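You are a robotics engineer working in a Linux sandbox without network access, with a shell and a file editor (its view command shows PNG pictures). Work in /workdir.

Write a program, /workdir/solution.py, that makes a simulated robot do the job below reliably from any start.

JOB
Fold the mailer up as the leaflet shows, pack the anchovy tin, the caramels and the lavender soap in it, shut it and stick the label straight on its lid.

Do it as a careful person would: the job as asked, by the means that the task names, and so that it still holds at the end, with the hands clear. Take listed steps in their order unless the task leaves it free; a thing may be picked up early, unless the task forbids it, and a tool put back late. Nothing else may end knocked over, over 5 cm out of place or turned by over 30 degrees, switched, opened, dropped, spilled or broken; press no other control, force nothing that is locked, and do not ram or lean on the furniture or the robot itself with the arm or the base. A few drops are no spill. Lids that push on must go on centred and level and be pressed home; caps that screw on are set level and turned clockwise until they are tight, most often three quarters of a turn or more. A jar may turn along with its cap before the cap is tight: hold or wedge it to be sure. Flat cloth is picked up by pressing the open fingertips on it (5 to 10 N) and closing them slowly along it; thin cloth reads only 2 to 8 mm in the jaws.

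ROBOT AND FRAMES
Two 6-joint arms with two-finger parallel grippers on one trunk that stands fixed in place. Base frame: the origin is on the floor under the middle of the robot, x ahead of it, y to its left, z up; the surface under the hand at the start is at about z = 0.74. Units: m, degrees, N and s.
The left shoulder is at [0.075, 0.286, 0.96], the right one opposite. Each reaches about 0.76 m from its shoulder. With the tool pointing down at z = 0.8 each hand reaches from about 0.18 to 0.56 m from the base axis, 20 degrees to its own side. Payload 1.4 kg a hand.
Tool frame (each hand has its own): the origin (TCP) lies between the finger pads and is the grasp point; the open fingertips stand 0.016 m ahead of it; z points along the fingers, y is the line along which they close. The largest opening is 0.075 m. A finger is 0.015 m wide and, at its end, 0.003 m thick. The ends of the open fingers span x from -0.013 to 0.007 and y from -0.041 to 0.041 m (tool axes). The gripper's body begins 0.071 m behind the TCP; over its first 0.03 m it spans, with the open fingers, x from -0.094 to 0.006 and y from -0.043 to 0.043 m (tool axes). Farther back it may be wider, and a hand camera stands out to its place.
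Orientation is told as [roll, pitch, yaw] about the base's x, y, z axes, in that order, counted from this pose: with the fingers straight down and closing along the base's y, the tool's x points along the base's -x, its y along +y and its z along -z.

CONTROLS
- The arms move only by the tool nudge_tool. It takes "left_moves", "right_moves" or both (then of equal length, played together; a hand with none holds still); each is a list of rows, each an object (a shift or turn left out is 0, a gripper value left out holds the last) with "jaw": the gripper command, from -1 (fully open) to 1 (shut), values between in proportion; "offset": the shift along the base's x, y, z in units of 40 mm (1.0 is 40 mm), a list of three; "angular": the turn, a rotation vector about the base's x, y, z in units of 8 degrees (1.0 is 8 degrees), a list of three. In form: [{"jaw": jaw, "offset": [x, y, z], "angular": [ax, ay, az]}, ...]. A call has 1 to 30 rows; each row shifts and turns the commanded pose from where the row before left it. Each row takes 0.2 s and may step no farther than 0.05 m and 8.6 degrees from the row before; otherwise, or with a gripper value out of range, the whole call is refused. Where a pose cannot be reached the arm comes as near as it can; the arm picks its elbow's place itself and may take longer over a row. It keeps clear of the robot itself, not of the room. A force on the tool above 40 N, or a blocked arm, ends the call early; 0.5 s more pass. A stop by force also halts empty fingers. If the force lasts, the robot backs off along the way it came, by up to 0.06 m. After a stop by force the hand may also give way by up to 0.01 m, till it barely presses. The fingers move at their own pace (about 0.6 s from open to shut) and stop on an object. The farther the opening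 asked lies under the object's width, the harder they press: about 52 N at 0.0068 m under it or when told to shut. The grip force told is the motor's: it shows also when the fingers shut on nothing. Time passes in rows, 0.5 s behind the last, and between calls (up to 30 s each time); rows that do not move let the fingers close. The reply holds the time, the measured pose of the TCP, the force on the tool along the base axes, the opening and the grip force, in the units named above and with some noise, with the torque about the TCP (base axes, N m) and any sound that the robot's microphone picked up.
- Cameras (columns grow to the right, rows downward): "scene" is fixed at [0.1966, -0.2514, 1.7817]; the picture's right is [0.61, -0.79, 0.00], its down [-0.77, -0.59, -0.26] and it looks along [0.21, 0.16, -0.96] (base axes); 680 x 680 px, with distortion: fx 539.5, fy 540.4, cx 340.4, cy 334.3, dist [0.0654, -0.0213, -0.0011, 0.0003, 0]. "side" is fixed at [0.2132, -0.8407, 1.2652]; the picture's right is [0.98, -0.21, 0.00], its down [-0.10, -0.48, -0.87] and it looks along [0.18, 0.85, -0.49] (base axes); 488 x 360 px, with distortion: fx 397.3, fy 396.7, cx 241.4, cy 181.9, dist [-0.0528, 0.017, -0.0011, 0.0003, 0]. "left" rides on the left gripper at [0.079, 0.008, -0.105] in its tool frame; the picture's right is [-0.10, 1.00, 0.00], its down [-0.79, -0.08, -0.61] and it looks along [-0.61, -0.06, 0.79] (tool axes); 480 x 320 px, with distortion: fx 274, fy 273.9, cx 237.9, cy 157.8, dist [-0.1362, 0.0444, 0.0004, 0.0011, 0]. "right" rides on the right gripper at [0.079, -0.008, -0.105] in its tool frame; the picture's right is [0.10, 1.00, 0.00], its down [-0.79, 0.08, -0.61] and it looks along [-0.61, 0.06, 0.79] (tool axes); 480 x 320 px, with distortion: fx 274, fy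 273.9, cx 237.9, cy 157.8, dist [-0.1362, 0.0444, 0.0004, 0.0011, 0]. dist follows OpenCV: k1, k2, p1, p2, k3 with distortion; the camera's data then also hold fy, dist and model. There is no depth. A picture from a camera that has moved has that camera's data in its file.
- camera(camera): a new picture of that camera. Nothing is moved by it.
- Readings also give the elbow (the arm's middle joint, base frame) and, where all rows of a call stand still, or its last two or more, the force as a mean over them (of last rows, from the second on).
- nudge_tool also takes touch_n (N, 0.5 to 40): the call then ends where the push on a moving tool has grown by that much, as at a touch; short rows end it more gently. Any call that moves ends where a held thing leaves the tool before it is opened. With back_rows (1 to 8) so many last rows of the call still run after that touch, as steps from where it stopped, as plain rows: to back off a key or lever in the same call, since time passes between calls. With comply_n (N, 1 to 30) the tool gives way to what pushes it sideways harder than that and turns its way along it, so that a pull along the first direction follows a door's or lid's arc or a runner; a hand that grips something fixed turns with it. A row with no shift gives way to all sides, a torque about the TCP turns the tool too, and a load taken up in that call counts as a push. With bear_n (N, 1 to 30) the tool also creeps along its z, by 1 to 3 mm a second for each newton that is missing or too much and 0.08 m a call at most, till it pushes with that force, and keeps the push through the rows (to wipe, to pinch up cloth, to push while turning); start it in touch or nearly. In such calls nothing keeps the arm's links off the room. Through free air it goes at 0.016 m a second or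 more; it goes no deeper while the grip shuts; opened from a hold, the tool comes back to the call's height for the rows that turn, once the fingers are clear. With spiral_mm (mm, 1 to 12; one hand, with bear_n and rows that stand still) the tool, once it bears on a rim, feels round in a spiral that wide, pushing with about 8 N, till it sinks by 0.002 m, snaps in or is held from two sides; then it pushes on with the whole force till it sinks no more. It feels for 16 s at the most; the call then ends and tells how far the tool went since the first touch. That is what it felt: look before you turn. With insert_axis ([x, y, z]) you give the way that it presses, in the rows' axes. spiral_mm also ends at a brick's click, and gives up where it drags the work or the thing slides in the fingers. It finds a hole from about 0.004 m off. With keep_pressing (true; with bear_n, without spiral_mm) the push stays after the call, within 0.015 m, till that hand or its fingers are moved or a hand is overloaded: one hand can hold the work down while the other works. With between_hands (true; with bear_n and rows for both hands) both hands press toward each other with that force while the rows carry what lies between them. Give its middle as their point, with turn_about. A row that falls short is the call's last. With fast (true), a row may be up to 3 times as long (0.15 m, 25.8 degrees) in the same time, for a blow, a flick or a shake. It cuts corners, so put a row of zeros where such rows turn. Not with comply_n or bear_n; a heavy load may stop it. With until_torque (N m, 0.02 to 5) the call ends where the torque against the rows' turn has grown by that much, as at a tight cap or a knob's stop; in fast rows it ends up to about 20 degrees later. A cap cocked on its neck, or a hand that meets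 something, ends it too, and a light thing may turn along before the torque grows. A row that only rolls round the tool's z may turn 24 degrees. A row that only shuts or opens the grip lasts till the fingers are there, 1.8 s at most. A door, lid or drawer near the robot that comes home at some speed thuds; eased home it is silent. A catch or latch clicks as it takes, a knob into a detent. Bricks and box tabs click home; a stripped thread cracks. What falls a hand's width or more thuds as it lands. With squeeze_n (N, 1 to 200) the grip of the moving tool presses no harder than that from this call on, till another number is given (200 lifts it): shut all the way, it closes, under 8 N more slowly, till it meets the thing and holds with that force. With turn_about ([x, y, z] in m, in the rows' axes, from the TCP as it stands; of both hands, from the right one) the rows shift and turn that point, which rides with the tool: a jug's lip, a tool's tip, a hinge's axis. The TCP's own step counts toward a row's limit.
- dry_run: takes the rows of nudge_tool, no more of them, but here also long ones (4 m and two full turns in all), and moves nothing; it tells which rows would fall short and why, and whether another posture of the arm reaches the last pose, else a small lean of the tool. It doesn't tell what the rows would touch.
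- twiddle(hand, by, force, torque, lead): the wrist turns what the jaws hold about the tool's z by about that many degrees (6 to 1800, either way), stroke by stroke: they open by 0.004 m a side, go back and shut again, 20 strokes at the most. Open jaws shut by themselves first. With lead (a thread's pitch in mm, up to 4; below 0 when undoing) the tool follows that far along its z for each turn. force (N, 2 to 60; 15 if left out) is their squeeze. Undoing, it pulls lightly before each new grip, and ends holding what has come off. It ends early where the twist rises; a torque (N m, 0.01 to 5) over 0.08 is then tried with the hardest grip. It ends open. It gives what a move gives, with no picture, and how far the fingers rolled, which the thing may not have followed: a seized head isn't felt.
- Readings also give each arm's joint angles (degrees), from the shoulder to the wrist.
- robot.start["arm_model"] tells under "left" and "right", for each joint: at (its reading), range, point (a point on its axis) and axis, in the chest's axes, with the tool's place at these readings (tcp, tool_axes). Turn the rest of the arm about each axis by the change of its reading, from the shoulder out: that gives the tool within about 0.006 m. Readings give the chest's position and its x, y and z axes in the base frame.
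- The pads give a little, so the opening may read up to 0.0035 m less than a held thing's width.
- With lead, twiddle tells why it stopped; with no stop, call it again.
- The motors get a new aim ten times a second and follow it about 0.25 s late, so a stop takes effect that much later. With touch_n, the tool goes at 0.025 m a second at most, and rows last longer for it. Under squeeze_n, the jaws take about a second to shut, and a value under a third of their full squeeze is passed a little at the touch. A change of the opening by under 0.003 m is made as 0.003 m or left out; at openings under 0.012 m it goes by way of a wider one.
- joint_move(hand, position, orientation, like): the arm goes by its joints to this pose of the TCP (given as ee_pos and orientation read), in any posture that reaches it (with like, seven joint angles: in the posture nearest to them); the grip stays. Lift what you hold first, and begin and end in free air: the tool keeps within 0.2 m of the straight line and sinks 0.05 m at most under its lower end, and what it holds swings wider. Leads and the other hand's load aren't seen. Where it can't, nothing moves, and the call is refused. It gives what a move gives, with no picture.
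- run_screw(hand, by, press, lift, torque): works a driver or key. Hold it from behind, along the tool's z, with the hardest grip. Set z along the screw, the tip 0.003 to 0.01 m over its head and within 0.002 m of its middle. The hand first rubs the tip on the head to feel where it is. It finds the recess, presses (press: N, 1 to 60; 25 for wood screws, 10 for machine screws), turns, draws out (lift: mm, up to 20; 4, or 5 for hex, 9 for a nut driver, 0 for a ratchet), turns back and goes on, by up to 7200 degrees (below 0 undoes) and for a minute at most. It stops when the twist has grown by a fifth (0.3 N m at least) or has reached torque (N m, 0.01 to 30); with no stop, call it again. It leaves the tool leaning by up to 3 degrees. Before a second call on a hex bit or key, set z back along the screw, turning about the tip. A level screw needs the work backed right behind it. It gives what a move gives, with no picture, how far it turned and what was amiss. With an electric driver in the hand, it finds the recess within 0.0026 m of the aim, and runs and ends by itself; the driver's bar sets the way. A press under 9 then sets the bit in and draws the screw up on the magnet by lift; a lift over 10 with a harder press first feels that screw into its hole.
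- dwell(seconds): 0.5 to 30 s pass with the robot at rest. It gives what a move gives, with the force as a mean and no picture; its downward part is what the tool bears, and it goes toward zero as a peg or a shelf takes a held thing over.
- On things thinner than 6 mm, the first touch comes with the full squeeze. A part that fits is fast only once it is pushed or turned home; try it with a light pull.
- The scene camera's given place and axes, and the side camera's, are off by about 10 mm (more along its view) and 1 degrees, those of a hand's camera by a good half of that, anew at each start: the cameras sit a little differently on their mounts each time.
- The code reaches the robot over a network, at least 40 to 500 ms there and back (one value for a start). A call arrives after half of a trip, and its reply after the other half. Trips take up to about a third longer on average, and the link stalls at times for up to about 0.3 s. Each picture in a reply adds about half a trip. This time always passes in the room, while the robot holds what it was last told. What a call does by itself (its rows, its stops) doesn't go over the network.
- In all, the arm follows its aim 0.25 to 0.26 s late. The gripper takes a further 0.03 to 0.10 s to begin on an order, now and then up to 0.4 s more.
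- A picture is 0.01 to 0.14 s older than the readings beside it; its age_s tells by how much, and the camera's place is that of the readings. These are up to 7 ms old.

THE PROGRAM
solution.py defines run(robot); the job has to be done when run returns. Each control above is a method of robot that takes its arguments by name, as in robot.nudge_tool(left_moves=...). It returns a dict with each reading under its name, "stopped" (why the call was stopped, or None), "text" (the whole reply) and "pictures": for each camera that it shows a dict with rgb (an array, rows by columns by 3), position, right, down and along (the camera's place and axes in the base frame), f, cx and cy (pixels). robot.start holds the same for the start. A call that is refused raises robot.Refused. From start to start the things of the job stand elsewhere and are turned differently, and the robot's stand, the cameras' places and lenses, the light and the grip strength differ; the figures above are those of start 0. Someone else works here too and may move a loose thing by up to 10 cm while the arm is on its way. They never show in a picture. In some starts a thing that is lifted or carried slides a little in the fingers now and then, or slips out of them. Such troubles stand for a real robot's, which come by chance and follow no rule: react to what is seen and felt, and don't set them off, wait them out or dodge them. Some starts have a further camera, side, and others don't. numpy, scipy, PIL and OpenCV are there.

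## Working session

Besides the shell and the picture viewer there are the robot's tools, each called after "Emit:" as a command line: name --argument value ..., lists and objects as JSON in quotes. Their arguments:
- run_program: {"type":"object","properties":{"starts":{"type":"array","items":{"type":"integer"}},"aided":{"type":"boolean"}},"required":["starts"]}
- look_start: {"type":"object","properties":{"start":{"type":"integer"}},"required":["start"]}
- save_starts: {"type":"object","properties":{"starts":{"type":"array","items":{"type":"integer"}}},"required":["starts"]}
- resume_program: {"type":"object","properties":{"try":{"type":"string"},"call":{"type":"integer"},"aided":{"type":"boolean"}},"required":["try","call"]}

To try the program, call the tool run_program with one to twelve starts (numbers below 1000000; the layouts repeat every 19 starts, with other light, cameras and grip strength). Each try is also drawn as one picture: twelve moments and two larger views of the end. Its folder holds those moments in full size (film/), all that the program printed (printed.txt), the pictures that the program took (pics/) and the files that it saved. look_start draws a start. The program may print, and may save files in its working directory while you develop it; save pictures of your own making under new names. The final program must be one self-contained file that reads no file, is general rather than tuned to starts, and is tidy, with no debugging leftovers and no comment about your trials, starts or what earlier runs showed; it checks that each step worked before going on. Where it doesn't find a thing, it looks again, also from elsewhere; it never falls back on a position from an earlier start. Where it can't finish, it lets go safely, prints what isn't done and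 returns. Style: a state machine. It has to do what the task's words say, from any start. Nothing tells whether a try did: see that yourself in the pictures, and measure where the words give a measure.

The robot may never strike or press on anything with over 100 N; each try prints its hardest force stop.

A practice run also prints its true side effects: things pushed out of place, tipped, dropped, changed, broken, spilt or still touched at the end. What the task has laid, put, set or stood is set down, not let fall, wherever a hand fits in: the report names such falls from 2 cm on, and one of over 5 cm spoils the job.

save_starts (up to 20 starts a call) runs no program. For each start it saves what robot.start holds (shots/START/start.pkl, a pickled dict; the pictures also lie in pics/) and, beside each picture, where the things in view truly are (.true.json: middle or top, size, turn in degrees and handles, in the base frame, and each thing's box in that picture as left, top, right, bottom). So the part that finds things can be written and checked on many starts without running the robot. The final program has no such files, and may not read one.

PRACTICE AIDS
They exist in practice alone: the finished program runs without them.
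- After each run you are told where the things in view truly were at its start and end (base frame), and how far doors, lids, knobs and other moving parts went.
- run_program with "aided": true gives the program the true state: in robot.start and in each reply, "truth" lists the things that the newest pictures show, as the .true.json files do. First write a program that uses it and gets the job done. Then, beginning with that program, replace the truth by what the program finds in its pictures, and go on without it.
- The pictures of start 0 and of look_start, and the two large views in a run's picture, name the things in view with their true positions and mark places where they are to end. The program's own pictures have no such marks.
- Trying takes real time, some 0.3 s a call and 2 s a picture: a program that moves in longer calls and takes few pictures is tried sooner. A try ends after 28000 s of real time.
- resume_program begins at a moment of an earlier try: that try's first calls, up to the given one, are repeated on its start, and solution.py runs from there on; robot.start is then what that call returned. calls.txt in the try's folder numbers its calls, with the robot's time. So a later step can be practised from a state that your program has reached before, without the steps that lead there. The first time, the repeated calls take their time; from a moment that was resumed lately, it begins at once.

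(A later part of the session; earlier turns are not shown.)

```bash
cd /workdir; cat src/c_sight.py src/d_base.py
```

```text
# ---------------------------------------------------------------- seeing

class Part:
    """A convex piece of a thing, with marks along its edges at which pictures are measured."""

    def __init__(self, thing, name, outline, thickness, pose=np.eye(4), creases=()):
        self.thing, self.name, self.thickness, self.pose = thing, name, thickness, pose
        outline = outline[cv2.convexHull(outline.astype(np.float32), returnPoints=False)[:, 0]]
        sides = np.roll(outline, -1, 0) - outline
        outward = unit(np.c_[sides[:, 1], -sides[:, 0], 0 * sides[:, 0]])
        cut = [thing == "mailer" and not any(abs((a + side / 2 - p[:2]) @ out[:2]) < 1e-4 for p, out in creases)
               for a, side in zip(outline, sides)]
        planes = np.r_[[[0, 0, -1, 0], [0, 0, 1, -thickness]], np.c_[outward, -(outward[:, :2] * outline).sum(1)]]
        self.planes, self.cut = np.resize(planes, (10, 4)), np.resize([False, False] + cut, 10)
        self.corners = np.r_[np.c_[outline, [0] * len(outline)], np.c_[outline, [thickness] * len(outline)]]
        marks = [(*(a + unit(side) * along), 0, *out, is_cut) for a, side, out, is_cut in zip(outline, sides, outward, cut)
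                 for along in np.linspace(0.005, length(side) - 0.005, int(length(side) / 0.008))]
        self.marks = np.array([m for m in marks if not (name == "lid" and m[0] > 0.205 or name == "front" and abs(m[1]) < 0.014)])


def make_parts():
    parts = [Part("mailer", name, outline, CARD, creases=[p[1:3] for n, p in PANELS.items() if p[0] and name in (n, p[0])])
             for name, (_, _, _, outline) in PANELS.items()]
    parts += [Part(name, name, rectangle(*good["size"][:2]), good["size"][2]) for name, good in GOODS.items()]
    parts += [Part("feeder", "block", FEEDER, FEEDER_TOP - 0.002), Part("feeder", "label", LABEL, 0.0002, frame(FEEDER_TOP * UP))]
    parts += [Part("label", "label", LABEL, 0.0002)]
    return parts + [Part("leaflet", "drawing", rectangle(0.046, 0.064) + [up, y], 0.0002, LEAFLET)
                    for up in (0.066, 0.195) for y in np.linspace(-0.157, 0.157, 5)]


PARTS = make_parts()
# For each thing: weights on red, green, blue and a constant that all give more than zero on it,
# weights that make it stand out from what is around it, and the least step that these make at its edge.
COLOURS = {
    "mailer": ([[-1.8, 0, 1, -0.06], [0, -1.22, 1, -0.03]], [-0.25, -0.75, 1], 0.13),
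    "anchovy tin": ([[1, 0, -1.7, -0.1], [-0.62, 1, 0, 0]], [0.5, 0.5, -1], 0.2),
    "caramels": ([[1, -1.55, 0, -0.08], [1, 0, -1.4, 0]], [1, -1, 0], 0.2),
    "lavender soap": ([[0, -1.17, 1, -0.05], [1, -0.97, 0, 0]], [0.5, -1, 0.5], 0.1),
    "feeder": ([[-1, -1, -1, 2.1], [1.9, 0, -1, 0.05], [-1, 0, 0.98, 0]], [1, 0, 0], 0.25),
    "label": ([[1, 0, 0, -0.6]], [1, 0, 0], 0.25),
    "leaflet": ([[-1.14, 0, 1, -0.02], [0, -1.04, 1, 0]], [-1, 0, 1], 0.1),
}
TEAL = [[-1.35, 1, 0, -0.03], [0, 1, -0.8, 0], [-1.35, 0, 1, 0]]
GRID = 0.003


def twist(point, axis):
    """Velocity at the origin and spin of a turn about an axis through a point."""
    return np.concatenate([np.cross(point, axis), axis], -1)


def cast(origin, rays, planes):
    """For each ray, the first part that it meets (-1 for none) and the plane of that part."""
    slope = (rays.astype(np.float32) @ planes[..., :3].reshape(-1, 3).T.astype(np.float32)).reshape(len(rays), -1, 10)
    way = -(planes @ np.r_[origin, 1]).astype(np.float32) / (slope + np.float32(1e-12))
    entries = np.where(slope < 0, way, -np.inf)
    entry = entries.max(-1)
    entry[(entry > np.where(slope < 0, np.inf, way).min(-1)) | (entry < 0)] = np.inf
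    each, first = np.arange(len(rays)), entry.argmin(1)
    return np.where(np.isfinite(entry[each, first]), first, -1), entries[each, first].argmax(-1)


class View:
    """A picture in which the table has its true colour, with what the robot hides in it."""

    def __init__(self, camera, picture, hands):
        self.camera, self.size = camera, np.array(picture["rgb"].shape[1::-1])
        self.focal, self.middle = np.array([picture["f"], picture["fy"]]), np.array([picture["cx"], picture["cy"]])
        self.dist = np.array(picture["dist"], float)
        axes = Rotation.from_matrix(np.transpose([picture[k] for k in ("right", "down", "along")])).as_matrix()
        self.told = frame(picture["position"], axes)
        if camera in HANDS:
            arm = hands[camera]
            self.joints, self.mount = (arm.q, arm.weight(arm.q), arm.play), inverse(arm.chain(arm.q)[0]) @ self.told
        rgb = picture["rgb"].astype(np.float32)
        table = self.sample(rgb, self.pixels(self.told, plane(0.3, 0.65, -0.55, 0.55, TABLE, 0.008))).reshape(-1, 3)
        table = table[(table.max(1) < 1.5 * table.min(1)) & (table.min(1) > 80)]
        table = np.percentile(table, 60, axis=0) if len(table) > 40 else np.array([190, 181, 167])
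        self.rgb = rgb * np.float32([1.05, 1.0, 0.92] / table)
        self.hidden, self.shades = np.zeros(rgb.shape[:2], np.float32), {}

    def pixels(self, pose, points):
        local = (points - pose[:3, 3]) @ pose[:3, :3]
        x, y = np.moveaxis(local[..., :2] / np.maximum(local[..., 2:], 1e-3), -1, 0)
        k1, k2, p1, p2, k3 = self.dist
        r2 = x * x + y * y
        swell = 1 + r2 * (k1 + r2 * (k2 + r2 * k3))
        bent = np.stack([x * swell + 2 * p1 * x * y + p2 * (r2 + 2 * x * x), y * swell + p1 * (r2 + 2 * y * y) + 2 * p2 * x * y], -1)
        return np.where((r2 < 2.8)[..., None] & (local[..., 2:] > 0.01), bent * self.focal + self.middle, -999.0)

    def rays(self, pose, pixels):
        flat = cv2.undistortPoints(((pixels - self.middle) / self.focal).reshape(-1, 1, 2), np.eye(3), self.dist)[:, 0]
        return np.c_[flat, np.ones(len(flat))] @ pose[:3, :3].T

    @staticmethod
    def sample(image, pixels, outside=0.0):
        return cv2.remap(image, pixels.astype(np.float32), None, cv2.INTER_LINEAR, borderValue=(outside,) * 3)

    def hide(self, pose, balls, radii):
        for ball, radius, pixel in zip(balls - pose[:3, 3], radii, self.pixels(pose, balls)):
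            if pixel[0] > -900 and length(ball) > radius + 0.03:
                size = self.focal[0] * radius * length(ball) / (ball @ pose[:3, 2]) ** 2
                cv2.circle(self.hidden, (int(pixel[0]), int(pixel[1])), int(size + 3), 1.0, -1)

    def clear(self, pixels):
        return (self.sample(self.hidden, pixels[None], 1.0)[0] < 0.01) & ((pixels > 4) & (pixels < self.size - 5)).all(1)

    def coloured(self, tests):
        tests = np.array(tests, np.float32)
        return (self.rgb @ tests[:, :3].T + tests[:, 3] > 0).all(-1).astype(np.float32)

    def edges(self, thing, pixels, across, thin, reach):
        """How far along its normal the nearest edge, or thin line, lies from each pixel; NaN if none is within reach."""
        _, weights, least = COLOURS[thing]
        if thing not in self.shades:
            self.shades[thing] = self.rgb @ np.float32(weights)
        steps = np.arange(-int(reach.max()) - 4, int(reach.max()) + 4.1, 0.5)
        lines, along = pixels[:, None] + steps[:, None] * across[:, None], across[:, None, ::-1] * [1, -1]
        shade = sum(self.sample(self.shades[thing], lines + k * along, np.nan) for k in (-1.3, 0, 1.3)) / 3

        def at(k):
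            return shade[:, 6 + k:shade.shape[1] - 6 + k]

        thin, steps = thin[:, None], steps[7:-7]
        strength = np.where(thin, (at(-5) + at(5)) / 2 - at(0), at(-2) - at(2))
        real = np.where(thin, np.minimum(at(-6), at(6)) - at(0) > 0.6 * least,
                        (at(-5) - at(5) > least) & (at(5) < 0.6 * at(-5)) & (strength > 0.3 * (at(-5) - at(5))))
        before, peak, after = strength[:, :-2], strength[:, 1:-1], strength[:, 2:]
        distance = np.where(real[:, 1:-1] & (peak >= before) & (peak > after), abs(steps), np.inf)
        best = np.arange(len(pixels)), distance.argmin(1)
        offset = steps[best[1]] + 0.25 * (before - after)[best] / np.minimum((before + after - 2 * peak)[best], -1e-6)
        found = distance[best] <= reach
        return np.where(found & self.clear(pixels + np.where(found, offset, 0)[:, None] * across), offset, np.nan)


def plane(near, far, right, left, height, step=GRID):
    """A grid of points on a level plane."""
    x, y = np.meshgrid(np.arange(near, far, step), np.arange(right, left, step), indexing="ij")
    return np.stack([x, y, np.full(x.shape, height)], -1)


def spans(sizes):
    ends = np.cumsum(list(sizes.values()))
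    return {name: slice(end - size, end) for (name, size), end in zip(sizes.items(), ends)}


# What is estimated: the errors of arms and cameras and the places of things, which last from look to look;
# and for one look, the creases and what else is amiss in each picture (pose, and width of edges).
CAMERAS = ("scene", "side") + HANDS
STATE = spans({"left": 36, "right": 36, "scene": 6, "side": 6, **{name: 3 for name in COLOURS}, "creases": len(CREASES),
               **{camera + " picture": 7 for camera in CAMERAS}})
LASTING, WHOLE = STATE["creases"].start, STATE["right picture"].stop
PICTURE_DOUBT = {camera: [0.0003] * 3 + [0.003 if camera in HANDS else 0.0001] * 3 + [0.3] for camera in CAMERAS}


class Sight:
    """Keeps track of where the things are, and of the errors of arms and cameras, by fitting edges to pictures."""

    def __init__(self, hands):
        self.hands = hands
        self.cameras = [c for c in CAMERAS if c in hands.robot.start["pictures"]]
        self.state = np.zeros(WHOLE)
        sizes = np.r_[ERROR_SIZES, ERROR_SIZES, ([0.012] * 3 + [0.014] * 3) * 2, [0.01] * 3 * len(COLOURS)]
        self.doubt = np.diag(sizes ** 2)
        self.heights = {}  # of the things that are known and lie still
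        self.root = "floor"  # the panel that lies on the table

    def pose(self, thing, state=None):
        x, y, yaw = (self.state if state is None else state)[STATE[thing]]
        return frame([x, y, self.heights[thing]], turn(yaw * UP))

    def suppose(self, thing, pose, shift=0.0, swing=0.0):
        """Take a thing to have gone to a pose, give or take a shift and a swing in degrees."""
        span = STATE[thing]
        self.state[span], self.heights[thing] = (pose[0, 3], pose[1, 3], np.radians(heading(pose))), pose[2, 3]
        self.doubt[span, span] += np.diag([shift, shift, np.radians(swing)]) ** 2

    def spread(self, thing):
        return np.sqrt(np.trace(self.doubt[STATE[thing], STATE[thing]][:2, :2]))

    def view(self, camera, picture=None):
        view = View(camera, picture or self.hands.picture(camera), self.hands)
        pose = self.camera(view, self.state)[0]
        view.hide(pose, np.c_[[0.11] * 21, np.linspace(-0.5, 0.5, 21), [0.83] * 21], [0.055] * 21)
        for hand, arm in self.hands.arms.items():
            q = arm.q + arm.joint_errors(arm.errors, arm.q, arm.weight(arm.q), arm.play)
            points = arm.chain(q)[1]
            balls = np.vstack([balls_at(arm, q, arm.opening), place(arm.foot(arm.errors), np.linspace(points[1], points[2], 5))])
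            view.hide(pose, balls, np.r_[RADII, [0.05] * 5] + (0.002 if hand == camera else 0.005))
        return view

    def camera(self, view, state):
        """A camera's pose, and the twist that each number of the state gives it."""
        twists, span, own = np.zeros((WHOLE, 6)), STATE[view.camera], STATE[view.camera + " picture"]
        errors = state[span]
        if view.camera in HANDS:
            arm, (q, weight, play) = self.hands[view.camera], view.joints
            pose = arm.true_pose(errors, *view.joints) @ view.mount @ frame(errors[30:33], turn(errors[33:]))
            joints = twist(*arm.chain(q + arm.joint_errors(errors, *view.joints))[1:])
            twists[span][:30] = np.vstack([joints * np.reshape(k, (-1, 1)) for k in (1, q - arm.middle, weight, play)] + [np.eye(6)])
        else:
            pose = view.told @ frame(errors[:3], turn(errors[3:]))
        pose = pose @ frame(state[own][:3], turn(state[own][3:6]))
        twists[span][-6:] = twists[own][:6] = np.vstack([np.c_[pose[:3, :3].T, np.zeros((3, 3))], twist(pose[:3, 3], pose[:3, :3].T)])
        return pose, twists

    def parts(self, state):
        """The parts that lie still, their poses, and the twist that each number of the state gives them."""
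        parts = [part for part in PARTS if part.thing in self.heights and part.thing != "leaflet"]
        things = {name: self.pose(name, state) for name in self.heights}
        panels = folded(dict(zip(CREASES, np.degrees(state[STATE["creases"]]))))
        base = things.get("mailer", np.eye(4)) @ inverse(panels[self.root])
        poses = np.array([base @ panels[p.name] if p.thing == "mailer" else things[p.thing] @ p.pose for p in parts])
        creases = np.array([twist(place(base @ panels[c], PANELS[c][1]), (base @ panels[c])[:3, :3] @ np.cross(PANELS[c][2], UP))
                            for c in CREASES])
        twists = np.zeros((len(parts), WHOLE, 6))
        for part, own in zip(parts, twists):
            own[STATE[part.thing]] = np.eye(6)[0], np.eye(6)[1], twist(things[part.thing][:3, 3], UP)
            if part.thing == "mailer":
                own[STATE["creases"]] = creases * [[(c in hinges(part.name)) - (c in hinges(self.root))] for c in CREASES]
        return parts, poses, twists

    def marks(self, view, state, placed, wanted):
        """The marks of the wanted parts that a picture should show as an edge of their colour, or as a thin line in it."""
        (parts, poses, twists), (camera, camera_twists) = placed, self.camera(view, state)
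        found = []
        for k, (part, pose) in enumerate(zip(parts, poses)):
            if wanted(part):
                eye, points, outward = place(inverse(pose), camera[:3, 3]), part.marks[:, :3], part.marks[:, 3:6]
                facing = ((eye - points) * outward).sum(1) > 0
                near = ~facing if part.thing in GOODS else np.full(len(points), eye[2] > 0)
                found.append(np.c_[place(pose, points + np.outer(near, part.thickness * UP)),
                                   place(pose, points + np.outer(~near, part.thickness * UP)), outward @ pose[:3, :3].T,
                                   np.cross(outward, UP) @ pose[:3, :3].T, facing * part.marks[:, 6], [k] * len(points)])
        found = np.vstack(found)
        found = found[view.clear(view.pixels(camera, found[:, :3]))]
        if not len(found):
            return None
        points, behind, outward, along, cut, owner = *np.split(found[:, :12], 4, 1), found[:, 12] > 0, found[:, 13].astype(int)
        pixels = view.pixels(camera, points)
        slopes = np.stack([view.pixels(camera, points + step) - pixels for step in 1e-4 * np.eye(3)], 1) / 1e-4
        across = unit(np.einsum("ni,nij->nj", along, slopes))[:, ::-1] * [1, -1]
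        pull = np.einsum("nij,nj->ni", slopes, across)
        way = np.sign((pull * outward).sum(1))[:, None]
        across, pull = across * way, pull * way
        width = cut * (pull * (behind - points)).sum(1)
< truncated lines 249-448 >
...   @property
    def box(self):
        return self.sight.pose("mailer")

    def expect(self, condition, otherwise):
        if not condition:
            raise Trouble(otherwise)

    def trace(self, text, hand=None, tip=TIP):
        pass

    # ------------------------------------------------------------ looking

    def take_views(self, cameras=None):
        """New pictures; a hand that presses on something is bent, and takes none."""
        self.views = [self.sight.view(c) for c in cameras or self.sight.cameras if c not in HANDS or length(self.hands[c].push) < 5]

    def tell_creases(self):
        self.sight.state[STATE["creases"]] = np.radians([self.angles[c] for c in CREASES])

    def fit(self, things, slack):
        """Fit to the newest pictures; slack holds the creases that are in more doubt than usual."""
        self.tell_creases()
        return self.sight.fit(self.views, things, [0.5 if c in self.square else slack.get(c, 2.0 if self.angles[c] else 0.7) for c in CREASES])

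    def search(self, thing, near=False):
        """Search the newest pictures for a thing: near its last place, or all over."""
        area, yaws, height = AREAS.get(thing), YAWS.get(thing), TABLE
        if near:
            x, y, height = self.sight.pose(thing)[:3, 3]
            area = (x - 0.14, x + 0.14, y - 0.14, y + 0.14)
            yaws = heading(self.sight.pose(thing)) + np.arange(-60, 61, 6) if thing in ("mailer", "label") else yaws
        self.tell_creases()
        pose, match = self.sight.find(self.views, thing, area, yaws, height)
        self.trace(f"search {thing} {match:.2f}")
        return pose if match > (0.2 if thing == "leaflet" else 0.45) else None

    def locate(self, thing, stirred=0.0, slack={}, anywhere=False):
        """Measure a thing in the newest pictures, where it may have shifted by so much.

        Gives the share of its edges that agree, or 0 if it wasn't seen.
        """
        sight, tries = self.sight, []
        for searching in (False, True):
            kept, known = (sight.state.copy(), sight.doubt.copy(), dict(sight.heights)), thing in sight.heights
            pose = self.search(thing, known and not anywhere) if searching else sight.pose(thing) if known else None
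            if pose is not None:
                shift = 0.012 if searching else stirred
                sight.suppose(thing, pose, shift, shift * (300 if thing == "mailer" else 700))
                state, doubt, marks = self.fit([thing], slack)
                count, share = agreement(marks, thing)
                self.trace(f"locate {thing} {count} {share:.2f}")
                if count >= 8:
                    tries.append((share - 0.1 * searching, pose, state, doubt, marks))
            sight.state, sight.doubt, sight.heights = kept
            if tries and tries[-1][0] > 0.72:
                break
        share, pose, state, doubt, self.marks = max(tries, key=lambda t: t[0], default=(0,) * 5)
        if share < 0.45:
            return 0.0
        sight.heights[thing] = pose[2, 3]
        sight.accept(state, doubt)
        if thing == "mailer":
            for crease, angle in zip(CREASES, np.degrees(state[STATE["creases"]])):
                if crease not in self.square and (self.angles[crease] or crease in slack):
                    self.angles[crease] = angle
        return share

    def look(self, stirred=0.003, slack={}, cameras=None):
        """Look at the mailer. Tells whether it was seen."""
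        self.take_views(cameras)
        return self.locate("mailer", stirred, slack)

    def measure(self, creases, low, high):
        """Find in the newest pictures how far some creases, which bend alike, are folded."""
        self.tell_creases()
        step, expected = 4.0 / len(creases), self.angles[creases[0]]
        angles = np.arange(low, high + 1.0, step) + 1e-3
        moving = "floor" if creases[0] == self.sight.root else creases[0]
        best = angles[(self.sight.scan(self.views, creases, angles, step, moving) - 0.04 * abs(angles - expected)).argmax()]
        new, old = self.sight.scan(self.views, creases, [best, expected], step, "floor")
        self.trace(f"scan {creases[0]} {expected:.0f} {best:.0f} {new - old:.0f}")
        if new - old > 0.05 * abs(best - expected):
            self.angles.update(dict.fromkeys(creases, best))

    def check(self, ranges, stirred=0.003):
        """Look at the mailer after work on some creases; ranges tells for each group how far it may be folded now."""
        self.take_views()
        return self.assess(ranges, stirred)

    def assess(self, ranges, stirred):
        """Measure the creases that were worked on, and any other whose panel isn't where it should be."""
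        ranges = {group: span for group, span in ranges.items() if group[0] not in self.square}
        worked, before = [crease for group in ranges for crease in group], dict(self.angles)
        seen = self.locate("mailer", stirred, dict.fromkeys(worked, 6.0))
        for group, span in ranges.items():
            self.measure(group, *span)
        seen = self.locate("mailer", 0.001 if seen else stirred, dict.fromkeys(worked, 2.5))
        if not seen:
            self.angles.update(before)
        counts = {c: agreement(self.marks, c) for c in CREASES if seen and c not in worked and c not in self.square
                  and not ("ear" in c and self.angles[c.split()[0] + " outer"] > 35)}
        strays = [crease for crease, (count, share) in counts.items() if count >= 10 and share < 0.45]
        for crease in strays:
            self.measure((crease,), -20 * ("ear" in crease), 116)
        return self.locate("mailer", 0.001, dict.fromkeys(strays, 2.5)) if strays else seen

    def reassess(self, ranges):
        """Look at the mailer after a mishap: till its sides are up, it may lie on its floor or on its back."""
        sight, outcomes = self.sight, []
        self.take_views()
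        for root in ("floor", "back") if 3 < max(self.angles["back"], 90 * (("back",) in ranges)) else ("floor",):
            kept = sight.state.copy(), sight.doubt.copy(), dict(self.angles)
            sight.root = root
            outcomes.append((self.assess(ranges, 0.008) + 0.03 * (root == "floor"), root, sight.state, sight.doubt, self.angles))
            sight.state, sight.doubt, self.angles = kept
            if outcomes[0][0] > 0.85:
                break
        share, sight.root, state, doubt, self.angles = max(outcomes, key=lambda outcome: outcome[0])
        sight.accept(state, doubt)
        return share > 0.4

    # ------------------------------------------------------------ getting about

    def solid(self, thing):
        """A slab that covers a thing other than the mailer."""
        pose = self.sight.pose(thing)
        if thing == "feeder":
            return Slab(pose, np.vstack([FEEDER, LABEL]), FEEDER_TOP + 0.002)
        if thing == "leaflet":
            return Slab(pose @ LEAFLET @ frame(-0.05 * UP), rectangle(0.3, 0.425) + [0.148, 0], 0.05)
        return Slab(pose, rectangle(*GOODS[thing]["size"][:2]), GOODS[thing]["size"][2])

    def solids(self, *but):
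        return [self.solid(thing) for thing in self.sight.heights if thing not in ("mailer", "label") + but]

    def panels(self):
        """The local pose of each panel."""
        poses = folded(self.angles)
        return {name: inverse(poses[self.sight.root]) @ poses[name] for name in PANELS}

    def outline(self):
        """Local points along the edges of the panels."""
        panels = self.panels()
        return np.vstack([place(panels[p.name], np.vstack([p.corners, p.marks[1::3, :3]])) for p in PARTS if p.thing == "mailer"])

    def router(self, hand, jaw=None, but=()):
        opening = self.hands[hand].opening if jaw is None else 0.075 * (1 - jaw) / 2
        raised = [Slab(self.box @ T, PANELS[name][3], CARD) for name, T in self.panels().items() if abs(T[2, 2] - 1) + abs(T[2, 3]) > 0.003]
        return Router(self.hands, hand, raised + self.solids(*but), opening, self.loads.get(hand))

    def rise(self, hand, height):
        """Lift a hand to a height: straight up, or where its arm is stretched, toward the shoulder."""
        arm = self.hands[hand]
        lift, inward = TABLE + height - place(arm.goal, TIP)[2], unit((arm.points[0] - arm.goal[:3, 3]) * [1, 1, 0])
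        if lift > 0.002:
            ends = [shifted(arm.goal, lift * (UP + share * inward)) for share in (0, 0.3, 0.7)]
            self.hands.go(hand, max(ends, key=lambda T: min(arm.slack(arm.posture(T)), 0.0)))

    def travel(self, hand, pose, height, jaw=None):
        """To a pose, by way of a height over the table."""
        self.rise(hand, min(height, 0.1))
        self.hands.anchor(hand)
        router, fall = self.router(hand, jaw), max(0.0, TABLE + height - place(pose, TIP)[2])
        ways = [way * fall * share for share in (1, 0.5) for way in (UP, UP / 2 + pose[:3, 2] / min(2 * pose[2, 2], -1), pose[:3, 2] / min(pose[2, 2], -0.5))]
        above = max((shifted(pose, way) for way in ways), key=lambda T: min(0.012, router.room(line(pose, T, 0.02)).min()))
        self.trace(f"room {hand[0]} {router.room(line(pose, above, 0.02) + [pose]).min() * 1e3:.0f}")
        self.hands.go(hand, *router.route(above), pose, jaw=jaw, rest=1, free=True)

    def reach(self, hand, local, height, jaw=None):
        self.travel(hand, self.box @ local, height, jaw)

    def approach(self, hand, local, height, jaw=None):
        """Travel to a local pose, and make sure there that the mailer has stayed."""
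        aimed = self.box @ local
        self.reach(hand, local, height, jaw)
        seen = self.look(cameras=["scene", *HANDS]) or self.look(0.01)
        if not seen or length((self.box @ local - aimed)[:3, 3]) > 0.012:
            raise Moved("the mailer has moved")
        if length(gap(self.box @ local, self.hands[hand].goal)[:3]) > 0.0015:
            self.go(hand, local, step=0.004, rest=1, free=True)

    def park(self, hand):
        """Wait beside the mailer, with the camera on it."""
        x, y = self.box[:2, 3]
        pose = tip_at([max(x - 0.07, 0.29), y + SIDE[hand] * 0.25, TABLE + 0.16], sided(hand, -25, 8, -14))
        if length(gap(pose, self.hands[hand].goal)) > 0.04:
            self.travel(hand, pose, 0.12)

    def go(self, hand, *poses, push=None, **options):
        """Straight lines through local poses, with a local push."""
        self.hands.go(hand, *[self.box @ T for T in poses], push=None if push is None else self.box[:3, :3] @ push, **options)

    def follow(self, paths, jaws=None, pushes={}, **options):
        """Paths of local poses, with local pushes."""
        self.hands.follow({h: [self.box @ T for T in path] for h, path in paths.items()}, jaws,
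                          pushes={h: np.asarray(p) @ self.box[:3, :3].T for h, p in pushes.items()}, **options)

    def press(self, hand, push, rows=3):
        self.hands.press(hand, self.box[:3, :3] @ push, rows)

    def take_along(self, hands, shifts):
        """Move a thing on which these hands press over the table, by a stack of ever greater shifts."""
        arms = {h: self.hands[h] for h in hands}
        paths = {h: shifts @ tip_at(place(arm.pose, arm.contact), arm.goal[:3, :3], arm.contact) for h, arm in arms.items()}
        drags = {h: 2 * unit(np.gradient(place(paths[h], arm.contact), axis=0) + 1e-9) for h, arm in arms.items()}
        self.hands.follow(paths, pushes={h: drags[h] - 4 * UP for h in arms}, rest=2)
        for _ in range(3):
            lags = [(place(arm.goal, arm.contact) - place(arm.pose, arm.contact)) * [1, 1, 0] for arm in arms.values()]
            self.trace(f"lags {np.array(lags)[:, :2].ravel() * 1e3}")
            if max(map(length, lags)) < 0.003:
                break
            for arm, lag in zip(arms.values(), lags):
                arm.push = 2 * lag / max(length(lag), 0.004) - 4 * UP
            self.hands.send({h: [arm.correct()] * 3 for h, arm in arms.items()})

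    def lift_off(self, hands):
        arms = {h: self.hands[h] for h in hands}
        self.hands.follow({h: [arm.goal] * 2 for h, arm in arms.items()}, pushes=dict.fromkeys(arms, -3 * UP))
        self.hands.follow({h: line(arm.goal, shifted(arm.goal, 0.025 * UP), 0.008) for h, arm in arms.items()})
        for arm in arms.values():
            arm.contact = TIP

    # ------------------------------------------------------------ the survey

    def stand_aside(self, hand, x=0.28, y=0.5):
        pose = tip_at([x, SIDE[hand] * y, TABLE + 0.23], sided(hand, 0, 0, 0))
        self.hands.anchor(hand)
        jaw = None if hand in self.loads else OPEN
        self.hands.go(hand, *self.router(hand, jaw).route(pose), jaw=jaw, rest=1, free=True)

    def calibrate(self, hand):
        """Look at the blank from many sides, which tells the errors of the arm and of its camera."""
        views, mount = [], self.sight.view(hand).mount
        for swing in ((0, 0, 0), (-40, 22, 5), (-95, 8, -12), (-55, -6, -38), (0, 25, -20), (35, 8, -48), (85, 0, -35), (50, -10, -15)):
            R, router = sided(hand, *swing), self.router(hand, OPEN)
            ray = R @ unit([-0.42, 0, 1])
            target = place(self.box, [0.05, 0, 0])
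            poses = [tip_at(target + shift - far * ray, R, mount[:3, 3]) for far in (0.3, 0.35)
                     for shift in np.array([(x, SIDE[hand] * y, 0) for y in (0, 0.06, 0.12) for x in (0, -0.05, 0.05, -0.1)])]
            poses = [T for T, room in zip(poses, router.room(poses)) if room > 0.025 and place(T, TIP)[2] > TABLE + 0.115]
            if poses:
                self.hands.go(hand, *router.route(poses[0]), rest=1, free=True)
                self.look(cameras=[hand], stirred=0.0001)
                views += self.views
        self.expect(len(views) > 3, f"the {hand} hand can't look at the blank")
        self.sight.find_fingertips(hand, views)

    def seek(self, things):
        """Find things, from one place after another till all are found."""
        for x, y in ((0.28, 0.5), (0.26, 0.34), (0.24, 0.57), (0.37, 0.24)):
            for hand in sorted(HANDS, key=lambda h: -SIDE[h] * self.hands[h].tip[1]):
                self.stand_aside(hand, x, y)
            self.take_views()
            self.edges = max(self.edges, self.sight.table_edges(self.views[0]), key=len)
            if "leaflet" in things and self.search("leaflet") is not None:
                self.sight.suppose("leaflet", self.search("leaflet"))
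            things = [t for t in things if not (t in self.sight.heights if t == "leaflet" else self.locate(t, 0.004, anywhere=True))]
            if not things:
                return
        self.expect(things == ["leaflet"], f"not found: {', '.join(things)}")

    def survey(self):
        self.hands.limber()
        self.seek(["mailer"])
        for hand in HANDS:
            self.calibrate(hand)
            self.stand_aside(hand)
        self.seek(["mailer", "feeder", "leaflet", *GOODS])
```

```bash
cd /workdir; sed -n 245,410p src/c_sight.py; sed -n 1,45p src/d_base.py
```

```text
        pull = np.einsum("nij,nj->ni", slopes, across)
        way = np.sign((pull * outward).sum(1))[:, None]
        across, pull = across * way, pull * way
        width = cut * (pull * (behind - points)).sum(1)
        probes = np.c_[np.tile([-2.5, -0.8, 1.0, 3.0], (len(points), 1)), width / 2, width + 2.5]
        planes = np.array([part.planes @ inverse(pose) for part, pose in zip(parts, poses)])
        met, face = cast(camera[:3, 3], view.rays(camera, pixels[:, None] + probes[..., None] * across[:, None]), planes)
        met, face = met.reshape(probes.shape), face.reshape(probes.shape)
        kinds = np.array([p.thing + " block" * (p.name == "block") for p in parts] + [""])
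        tinted = (kinds[met] == kinds[owner, None]) & ~np.array([p.cut for p in parts])[met, face]
        inside = tinted[:, 0] & tinted[:, 1] & (met[:, 1] == owner)
        thin = inside & (width > 0.7) & (width < 4) & (met[:, 4] == owner) & tinted[:, 5]
        seen = thin | inside & ~tinted[:, 2] & ~tinted[:, 3]
        seen &= (kinds[owner] != "feeder") | (kinds[met[:, 3]] == "feeder block")
        points, pixels = np.where(thin[:, None], (points + behind) / 2, points), pixels + (thin * width / 2)[:, None] * across
        wrench = np.c_[pull, np.cross(points, pull)][seen]
        rows = np.einsum("nkj,nj->nk", twists[owner[seen]], wrench) - wrench @ camera_twists.T
        rows[:, STATE[view.camera + " picture"].stop - 1] = ~thin[seen]
        return {"view": view, "pixels": pixels[seen], "across": across[seen], "thin": thin[seen], "rows": rows,
                "state": state.copy(), "thing": kinds[owner[seen]], "part": np.array([p.name for p in parts])[owner[seen]],
                "noise": np.hypot(0.25, length(pull[seen]) * np.where(kinds[owner[seen]] == "mailer", 0.0004, 0.0008))}

    def misses(self, marks, state, reach):
        """How far from its place at this state each mark is seen."""
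        bias = STATE[marks["view"].camera + " picture"].stop - 1
        shift = marks["rows"] @ (state - marks["state"]) + marks["rows"][:, bias] * marks["state"][bias]
        pixels, misses = marks["pixels"] + shift[:, None] * marks["across"], np.empty(len(shift))
        for thing in set(marks["thing"]):
            own = marks["thing"] == thing
            misses[own] = marks["view"].edges(thing, pixels[own], marks["across"][own], marks["thin"][own], reach[own])
        return misses

    def all_marks(self, views, state, wanted):
        placed = self.parts(state)
        return [m for m in (self.marks(view, state, placed, wanted) for view in views) if m and len(m["rows"])]

    def fit(self, views, things, slack):
        """Fit the state to pictures; slack holds how many degrees each crease may be off.

        Gives the state, its covariance, and for each mark its camera, thing, part and whether the picture agrees.
        """
        first = self.state.copy()
        first[STATE["creases"].stop:] = 0
        prior = np.diag(np.concatenate([np.zeros(LASTING), np.radians(slack)] + [PICTURE_DOUBT[c] for c in CAMERAS]) ** 2)
        prior[:LASTING, :LASTING] = self.doubt
        root, state, doubt = np.linalg.cholesky(prior), first, prior
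        for k in range(9):
            if k in (0, 2, 4, 6):
                marks = self.all_marks(views, state, lambda part: part.thing in things and part.name != "block")
                if not marks:
                    return first, prior, []
                rows, noise = (np.concatenate([m[key] for m in marks]) for key in ("rows", "noise"))
                scaled = rows @ root
                widest = length(scaled)
            spread = np.maximum(np.sqrt(((rows @ doubt) * rows).sum(1)), widest * 0.55 ** k * (k < 7))
            reach = np.split(np.minimum(2.5 * spread + 2.5, 45), np.cumsum([len(m["rows"]) for m in marks])[:-1])
            misses = np.concatenate([self.misses(m, state, r) for m, r in zip(marks, reach)])
            seen, misses = np.isfinite(misses), np.nan_to_num(misses)
            target = misses + rows @ (state - first)
            for scale in (1.0, 0.5, 0.25):
                size = np.hypot(noise, 0.7 * scale * spread * (k < 7))
                weights = seen / (1 + (misses / (2 * size)) ** 2) ** 2 / (5 * size ** 2)
                inner = np.linalg.inv(np.eye(WHOLE) + (scaled.T * weights) @ scaled)
                state = first + root @ inner @ (scaled.T @ (weights * target))
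                misses = target - rows @ (state - first)
            doubt = root @ inner @ root.T
        agreed = seen & (abs(misses) < 0.6 + 2.5 * noise)
        labels = [(m["view"].camera, thing, part) for m in marks for thing, part in zip(m["thing"], m["part"])]
        return state, doubt, [(*label, ok) for label, ok in zip(labels, agreed)]

    def accept(self, state, doubt):
        self.state, self.doubt = state, doubt[:LASTING, :LASTING].copy()
        for hand, arm in self.hands.arms.items():
            arm.recalibrate(state[STATE[hand]].copy())

    def scan(self, views, creases, angles, step, panel):
        """For each of these angles of some creases, how well the pictures agree with a panel and those that hang on it."""
        scores, spots = [], [STATE["creases"].start + CREASES.index(c) for c in creases]
        for angle in angles:
            state, score = self.state.copy(), 0.0
            state[spots], state[STATE["creases"].stop:] = np.radians(angle), 0
            for marks in self.all_marks(views, state, lambda part: part.thing == "mailer" and panel in hinges(part.name) + ["floor"]):
                swing = abs(marks["rows"][:, spots].sum(1)) * np.radians(step)
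                score += np.where(np.isfinite(self.misses(marks, state, 1.5 + 2 * marks["noise"] + swing / 2)), 1, -0.6).sum()
            scores.append(score)
        return np.array(scores)

    def from_above(self, view, tests, grid):
        """A picture laid on a grid: above zero where it has a colour, below where it hasn't, zero where it can't be seen."""
        signs = (2 * view.coloured(tests) - 0.6) * (1 - view.hidden)
        return view.sample(signs, view.pixels(self.camera(view, self.state)[0], grid))

    def outline(self, view, thing, pose, height):
        """A thing at a pose as a camera would lay it on a level plane: 1 on its colour, -1 round it, else 0."""
        eye, panels = self.camera(view, self.state)[0][:3, 3], folded(dict(zip(CREASES, np.degrees(self.state[STATE["creases"]]))))
        shapes = []
        for part in PARTS:
            if part.thing == thing:
                corners = place(pose @ (panels[part.name] if thing == "mailer" else part.pose), part.corners)
                laid = eye + (corners - eye) * ((eye[2] - height) / np.maximum(eye[2] - corners[:, 2:], 0.4 * (eye[2] - height)))
                shapes.append((np.round((laid - pose[:3, 3])[:, 1::-1] / GRID * 16).astype(np.int32), (thing, part.name) != ("feeder", "label")))
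        half = max(abs(shape).max() for shape, _ in shapes) // 16 + 6
        inside, ring = np.zeros((2, 2 * half + 1, 2 * half + 1), np.uint8)
        for shape, own in shapes:
            cv2.fillConvexPoly(inside, cv2.convexHull(shape + 16 * half), int(own), shift=4)
            cv2.fillConvexPoly(ring, cv2.convexHull(shape + 16 * half), 1, shift=4)
        return 2.0 * np.float32(inside) - cv2.dilate(ring, np.ones((9, 9), np.uint8)), half

    def find(self, views, thing, area, yaws, height=TABLE):
        """Search an area (near, far, right, left) for a thing. Gives its likeliest pose, and how well it matches."""
        level = height + {"mailer": CARD, "feeder": FEEDER_TOP, "leaflet": 0.0}.get(thing, 0.014)
        border, best = 0.45 if thing in ("mailer", "leaflet") else 0.18, (None, 0.0)
        maps = [self.from_above(view, COLOURS[thing][0], plane(*(np.array(area) + [-border, border] * 2), level)) for view in views]
        margin, middle = round(border / GRID), (np.mean(area[:2]), np.mean(area[2:]))
        for _ in range(2):
            best = (best[0], 0.0)
            for yaw in yaws:
                scores = 0
                for view, signs in zip(views, maps):
                    shape, half = self.outline(view, thing, frame([*middle, height], rz(yaw)), level)
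                    shape = np.where(shape > 0, 0.5 / (shape > 0).sum(), shape * 0.5 / (shape < 0).sum()).astype(np.float32)
                    match = cv2.filter2D(signs, -1, shape, borderType=cv2.BORDER_CONSTANT)
                    scores = scores + np.maximum(match[margin:-margin, margin:-margin], 0) ** 2
                x, y = np.unravel_index(scores.argmax(), scores.shape)
                if np.sqrt(scores[x, y]) > best[1]:
                    best = frame([area[0] + x * GRID, area[2] + y * GRID, height], rz(yaw)), np.sqrt(scores[x, y])
            if best[0] is None:
                break
            middle, yaws = best[0][:2, 3], heading(best[0]) + np.linspace(-1, 1, 9) * (yaws[1] - yaws[0])
        return best

    def table_edges(self, view):
        """The near and side edges of the table that show by their teal border, each as a normal into the table and its offset."""
        edges = []
        for facing, area in ((0, (0.1, 0.42, -0.6, 0.6)), (90, (0.15, 0.85, -0.9, -0.35)), (-90, (0.15, 0.85, 0.4, 0.95))):
            grid = plane(*area, TABLE)
            teal = grid[self.from_above(view, TEAL, grid) > 0.7]
            normals = [rz(facing + a)[:, 0] for a in np.arange(-12, 12.1, 0.5)]
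            counts = np.array([np.convolve(np.histogram(teal @ n, 600, (-300 * GRID, 300 * GRID))[0], np.ones(6), "valid") for n in normals])
            k, first = np.unravel_index(counts.argmax(), counts.shape)
            if counts.max() > 220:
                edges.append((normals[k], (first - 301) * GRID))
        return edges

    def find_fingertips(self, hand, views):
        """The open fingers are what stays dark in all of a hand's pictures; their tips tell how its camera is mounted."""
        view, span, zoom = views[0], slice(STATE[hand].stop - 6, STATE[hand].stop), 4
        bright = cv2.GaussianBlur(np.max([v.rgb.max(-1) for v in views], 0), (0, 0), 0.7)
        for tip in np.array([[0.0065, -0.039, 0.016], [0.0065, 0.039, 0.016]]):
            def pixel(errors):
                return view.pixels(view.mount @ frame(errors[:3], turn(errors[3:])), tip)

            expected = pixel(self.state[span])
            left, top = np.int32(expected - 36)
            window = cv2.resize(bright[top:top + 100, left:left + 72], None, fx=zoom, fy=zoom)
            dark = window < (np.percentile(window[-20 * zoom:], 15) + np.median(window[:30 * zoom])) / 2
            _, blobs, sizes, _ = cv2.connectedComponentsWithStats(dark.astype(np.uint8))
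            down, right = np.nonzero(blobs == 1 + sizes[1:, 4].argmax())
            seen = np.array([right[down < down.min() + 3 * zoom].mean() + 0.5, down.min()]) / zoom - 0.5 + [left, top]
            rows = np.zeros((2, LASTING))
            rows[:, span] = np.transpose([pixel(self.state[span] + step) - expected for step in 1e-5 * np.eye(6)]) / 1e-5
            gain = self.doubt @ rows.T @ np.linalg.inv(rows @ self.doubt @ rows.T + 0.7 ** 2 * np.eye(2))
            if down.min() > zoom:
                self.accept(self.state + np.pad(gain @ (seen - expected), (0, WHOLE - LASTING)), self.doubt - gain @ rows @ self.doubt)


# ---------------------------------------------------------------- looking and getting about

AHEAD, LEFT = np.array([1.0, 0.0, 0.0]), np.array([0.0, 1.0, 0.0])
SPINE = np.array([0.007, 0.0, 0.016])  # the end of the fingers' straight edge
AREAS = {"mailer": (0.18, 0.62, -0.3, 0.38), "feeder": (0.25, 0.8, -0.65, 0.2), "leaflet": (0.5, 0.95, -0.4, 0.5),
         **{name: (0.15, 0.8, -0.62, 0.68) for name in GOODS}}
YAWS = {"mailer": np.arange(0, 360, 6), "feeder": np.arange(-70, 71, 10), "leaflet": np.arange(-32, 33, 4),
        **{name: np.arange(0, 180, 15) for name in GOODS}}


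class Moved(Trouble):
    """A thing is no longer where the hand set out for."""


def jaws_at(opening):
    return 1 - 2 * opening / 0.075


def sided(hand, yaw, ahead, leftward):
    """Tool axes as given for work on the left side, mirrored for the right."""
    return aim(SIDE[hand] * yaw, ahead, SIDE[hand] * leftward)


def agreement(marks, name):
    """How many marks of a thing or a panel the pictures should show, and the share of them that they do."""
    agreed = [ok for *owners, ok in marks if name in owners]
    return len(agreed), sum(agreed) / max(len(agreed), 1)


class Worker:
    """Looks at the things and moves the hands among them. Poses called local are in the mailer's frame."""

    def __init__(self, hands):
        self.hands, self.sight = hands, Sight(hands)
        self.angles, self.square = dict.fromkeys(CREASES, 0.0), set()
        self.loads, self.edges, self.views, self.marks = {}, [], [], []

    @property
    def box(self):
        return self.sight.pose("mailer")

    def expect(self, condition, otherwise):
        if not condition:
```

```bash
cd /workdir; ls runs/099_start24/pics | grep scene | head -20; grep -n -E "search|locate (anch|caram|laven)|==|!!" runs/099_start24/trace.txt | head -80
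```

```text
000_scene.json
000_scene.png
011_scene.json
011_scene.png
067_scene.json
067_scene.png
077_scene.json
077_scene.png
086_scene.json
086_scene.png
095_scene.json
095_scene.png
1018_scene.json
1018_scene.png
1024_scene.json
1024_scene.png
1043_scene.json
1043_scene.png
1051_scene.json
1051_scene.png
1:  [12] search mailer 1.09
36:  [58] search leaflet 0.37
37:  [58] search leaflet 0.37
40:  [58] search feeder 1.24
43:  [58] search anchovy tin 0.39
45:  [58] search caramels 0.39
47:  [58] search lavender soap 1.17
48:  [58] locate lavender soap 72 0.99
50:  [66] search anchovy tin 0.39
52:  [66] search caramels 1.06
53:  [66] locate caramels 108 0.94
55:  [74] search anchovy tin 0.51
56:  [74] locate anchovy tin 45 0.51
58:  [82] search anchovy tin 0.59
59:  [82] locate anchovy tin 22 0.41
61:  !! not found: anchovy tin ['advance', 'surveying', 'survey', 'seek', 'expect']
97:  [140] search leaflet 0.37
98:  [140] search leaflet 0.37
103:  [140] search anchovy tin 0.40
105:  [140] locate caramels 30 0.97
107:  [140] locate lavender soap 72 1.00
109:  [148] search anchovy tin 0.40
111:  [156] search anchovy tin 0.48
112:  [156] locate anchovy tin 45 0.49
114:  [164] search anchovy tin 0.60
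115:  [164] locate anchovy tin 22 0.41
117:  !! not found: anchovy tin ['advance', 'surveying', 'survey', 'seek', 'expect']
153:  [222] search leaflet 0.38
154:  [222] search leaflet 0.38
159:  [222] search anchovy tin 0.39
161:  [222] locate caramels 30 0.93
163:  [222] locate lavender soap 72 0.99
165:  [230] search anchovy tin 0.39
167:  [238] search anchovy tin 0.49
168:  [238] locate anchovy tin 43 0.51
170:  [246] search anchovy tin 0.58
171:  [246] locate anchovy tin 21 0.38
173:  !! not found: anchovy tin ['advance', 'surveying', 'survey', 'seek', 'expect']
209:  [304] search leaflet 0.37
210:  [304] search leaflet 0.37
215:  [304] search anchovy tin 0.54
216:  [304] locate anchovy tin 68 0.38
218:  [304] locate caramels 30 0.97
220:  [304] locate lavender soap 72 1.00
222:  [312] search anchovy tin 0.38
224:  [320] search anchovy tin 0.49
225:  [320] locate anchovy tin 44 0.45
227:  [328] search anchovy tin 0.56
228:  [328] locate anchovy tin 21 0.38
230:  !! not found: anchovy tin ['advance', 'surveying', 'survey', 'seek', 'expect']
266:  [386] search leaflet 0.37
267:  [386] search leaflet 0.37
272:  [386] search anchovy tin 0.52
273:  [386] locate anchovy tin 66 0.39
275:  [386] locate caramels 30 0.97
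277:  [386] locate lavender soap 72 0.99
279:  [394] search anchovy tin 0.39
281:  [402] search anchovy tin 0.48
282:  [402] locate anchovy tin 48 0.46
284:  [410] search anchovy tin 0.57
285:  [410] locate anchovy tin 21 0.38
287:  !! not found: anchovy tin ['advance', 'surveying', 'survey', 'seek', 'expect']
323:  [468] search leaflet 0.38
324:  [468] search leaflet 0.38
329:  [468] search anchovy tin 0.40
331:  [468] locate caramels 30 0.97
333:  [468] locate lavender soap 72 1.00
335:  [476] search anchovy tin 0.39
337:  [484] search anchovy tin 0.49
338:  [484] locate anchovy tin 46 0.50
340:  [492] search anchovy tin 0.55
341:  [492] locate anchovy tin 20 0.55
367:  [522] == crease the front and back walls ('left',)
449:  [637] == raise the back wall ('left', 105)
482:  [675] == stand the back wall up ('left', 156)
522:  [719] == stand the front wall up ('right', 158)
555:  [760] == fold the right front ear in ('right', 'front', 142)
589:  [804] == fold the left front ear in ('left', 'front', 142)
623:  [848] == fold the right back ear in ('right', 'back', 142)
656:  [891] == fold the left back ear in ('left', 'back', 142)
```

View /workdir/runs/099_start24/pics/067_scene.png

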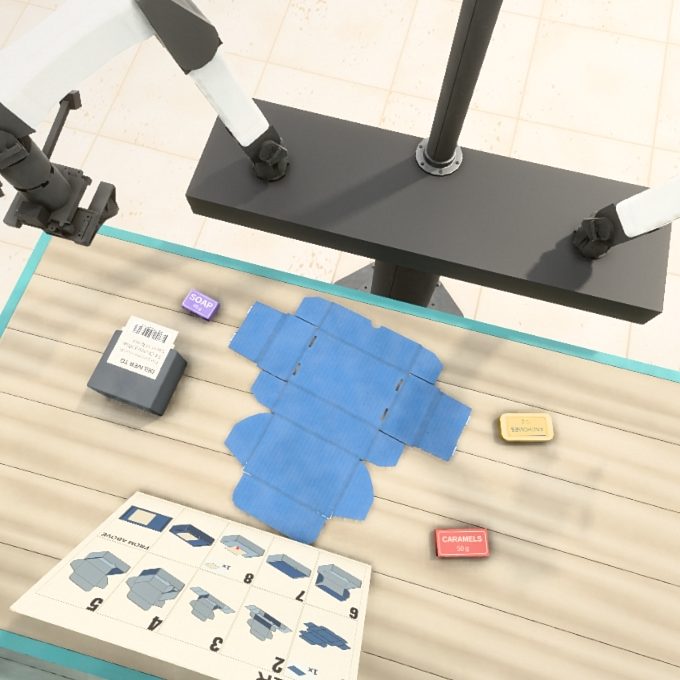

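```bash
cd /workdir; ls runs/099_start24/pics | head -60 | tr '\n' ' '; ls shots | tr '\n' ' '; ls shots/5 shots/5/pics 2>/dev/null
```

```text
000_left.json 000_left.png 000_right.json 000_right.png 000_scene.json 000_scene.png 000_side.json 000_side.png 011_scene.json 011_scene.png 012_side.json 012_side.png 013_left.json 013_left.png 014_right.json 014_right.png 015_left.json 015_left.png 018_left.json 018_left.png 020_left.json 020_left.png 023_left.json 023_left.png 025_left.json 025_left.png 028_left.json 028_left.png 030_left.json 030_left.png 033_left.json 033_left.png 035_left.json 035_left.png 039_right.json 039_right.png 041_right.json 041_right.png 044_right.json 044_right.png 046_right.json 046_right.png 049_right.json 049_right.png 051_right.json 051_right.png 054_right.json 054_right.png 056_right.json 056_right.png 058_right.json 058_right.png 067_scene.json 067_scene.png 068_side.json 068_side.png 069_left.json 069_left.png 070_right.json 070_right.png 0 1 10 11 12 13 14 15 16 17 18 2 3 4 5 6 7 8 9 shots/5:
pics
start.pkl

shots/5/pics:
000_left.json
000_left.png
000_left.true.json
000_right.json
000_right.png
000_right.true.json
000_scene.json
000_scene.png
000_scene.true.json
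000_side.json
000_side.png
000_side.true.json
```

Emit:
save_starts --starts '[19,20,21,22,23,24,25,26,27,28,29,30,31,32,33,34,35,36,37,38]'

```text
shots/19: start.pkl, pics/000_scene.true.json, pics/000_right.true.json, pics/000_left.true.json, pics/000_side.true.json
shots/20: start.pkl, pics/000_scene.true.json, pics/000_right.true.json, pics/000_left.true.json, pics/000_side.true.json
shots/21: start.pkl, pics/000_scene.true.json, pics/000_right.true.json, pics/000_left.true.json, pics/000_side.true.json
shots/22: start.pkl, pics/000_scene.true.json, pics/000_right.true.json, pics/000_left.true.json, pics/000_side.true.json
shots/23: start.pkl, pics/000_scene.true.json, pics/000_right.true.json, pics/000_left.true.json, pics/000_side.true.json
shots/24: start.pkl, pics/000_scene.true.json, pics/000_right.true.json, pics/000_left.true.json, pics/000_side.true.json
shots/25: start.pkl, pics/000_scene.true.json, pics/000_right.true.json, pics/000_left.true.json, pics/000_side.true.json
shots/26: start.pkl, pics/000_scene.true.json, pics/000_right.true.json, pics/000_left.true.json, pics/000_side.true.json
shots/27: start.pkl, pics/000_scene.true.json, pics/000_right.true.json, pics/000_left.true.json, pics/000_side.true.json
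shots/28: start.pkl, pics/000_scene.true.json, pics/000_right.true.json, pics/000_left.true.json, pics/000_side.true.json
shots/29: start.pkl, pics/000_scene.true.json, pics/000_right.true.json, pics/000_left.true.json, pics/000_side.true.json
shots/30: start.pkl, pics/000_scene.true.json, pics/000_right.true.json, pics/000_left.true.json, pics/000_side.true.json
shots/31: start.pkl, pics/000_scene.true.json, pics/000_right.true.json, pics/000_left.true.json, pics/000_side.true.json
shots/32: start.pkl, pics/000_scene.true.json, pics/000_right.true.json, pics/000_left.true.json, pics/000_side.true.json
shots/33: start.pkl, pics/000_scene.true.json, pics/000_right.true.json, pics/000_left.true.json, pics/000_side.true.json
shots/34: start.pkl, pics/000_scene.true.json, pics/000_right.true.json, pics/000_left.true.json, pics/000_side.true.json
shots/35: start.pkl, pics/000_scene.true.json, pics/000_right.true.json, pics/000_left.true.json, pics/000_side.true.json
shots/36: start.pkl, pics/000_scene.true.json, pics/000_right.true.json, pics/000_left.true.json, pics/000_side.true.json
shots/37: start.pkl, pics/000_scene.true.json, pics/000_right.true.json, pics/000_left.true.json, pics/000_side.true.json
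shots/38: start.pkl, pics/000_scene.true.json, pics/000_right.true.json, pics/000_left.true.json, pics/000_side.true.json
```

Emit:
save_starts --starts '[39,40,41,42,43,44,45,46,47,48,49,50,51,52,53,54,55,56,57,58]'

```text
shots/39: start.pkl, pics/000_scene.true.json, pics/000_right.true.json, pics/000_left.true.json, pics/000_side.true.json
shots/40: start.pkl, pics/000_scene.true.json, pics/000_right.true.json, pics/000_left.true.json, pics/000_side.true.json
shots/41: start.pkl, pics/000_scene.true.json, pics/000_right.true.json, pics/000_left.true.json, pics/000_side.true.json
shots/42: start.pkl, pics/000_scene.true.json, pics/000_right.true.json, pics/000_left.true.json, pics/000_side.true.json
shots/43: start.pkl, pics/000_scene.true.json, pics/000_right.true.json, pics/000_left.true.json, pics/000_side.true.json
shots/44: start.pkl, pics/000_scene.true.json, pics/000_right.true.json, pics/000_left.true.json, pics/000_side.true.json
shots/45: start.pkl, pics/000_scene.true.json, pics/000_right.true.json, pics/000_left.true.json, pics/000_side.true.json
shots/46: start.pkl, pics/000_scene.true.json, pics/000_right.true.json, pics/000_left.true.json, pics/000_side.true.json
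shots/47: start.pkl, pics/000_scene.true.json, pics/000_right.true.json, pics/000_left.true.json, pics/000_side.true.json
shots/48: start.pkl, pics/000_scene.true.json, pics/000_right.true.json, pics/000_left.true.json, pics/000_side.true.json
shots/49: start.pkl, pics/000_scene.true.json, pics/000_right.true.json, pics/000_left.true.json, pics/000_side.true.json
shots/50: start.pkl, pics/000_scene.true.json, pics/000_right.true.json, pics/000_left.true.json, pics/000_side.true.json
shots/51: start.pkl, pics/000_scene.true.json, pics/000_right.true.json, pics/000_left.true.json, pics/000_side.true.json
shots/52: start.pkl, pics/000_scene.true.json, pics/000_right.true.json, pics/000_left.true.json, pics/000_side.true.json
shots/53: start.pkl, pics/000_scene.true.json, pics/000_right.true.json, pics/000_left.true.json, pics/000_side.true.json
shots/54: start.pkl, pics/000_scene.true.json, pics/000_right.true.json, pics/000_left.true.json, pics/000_side.true.json
shots/55: start.pkl, pics/000_scene.true.json, pics/000_right.true.json, pics/000_left.true.json, pics/000_side.true.json
shots/56: start.pkl, pics/000_scene.true.json, pics/000_right.true.json, pics/000_left.true.json, pics/000_side.true.json
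shots/57: start.pkl, pics/000_scene.true.json, pics/000_right.true.json, pics/000_left.true.json, pics/000_side.true.json
shots/58: start.pkl, pics/000_scene.true.json, pics/000_right.true.json, pics/000_left.true.json, pics/000_side.true.json
```

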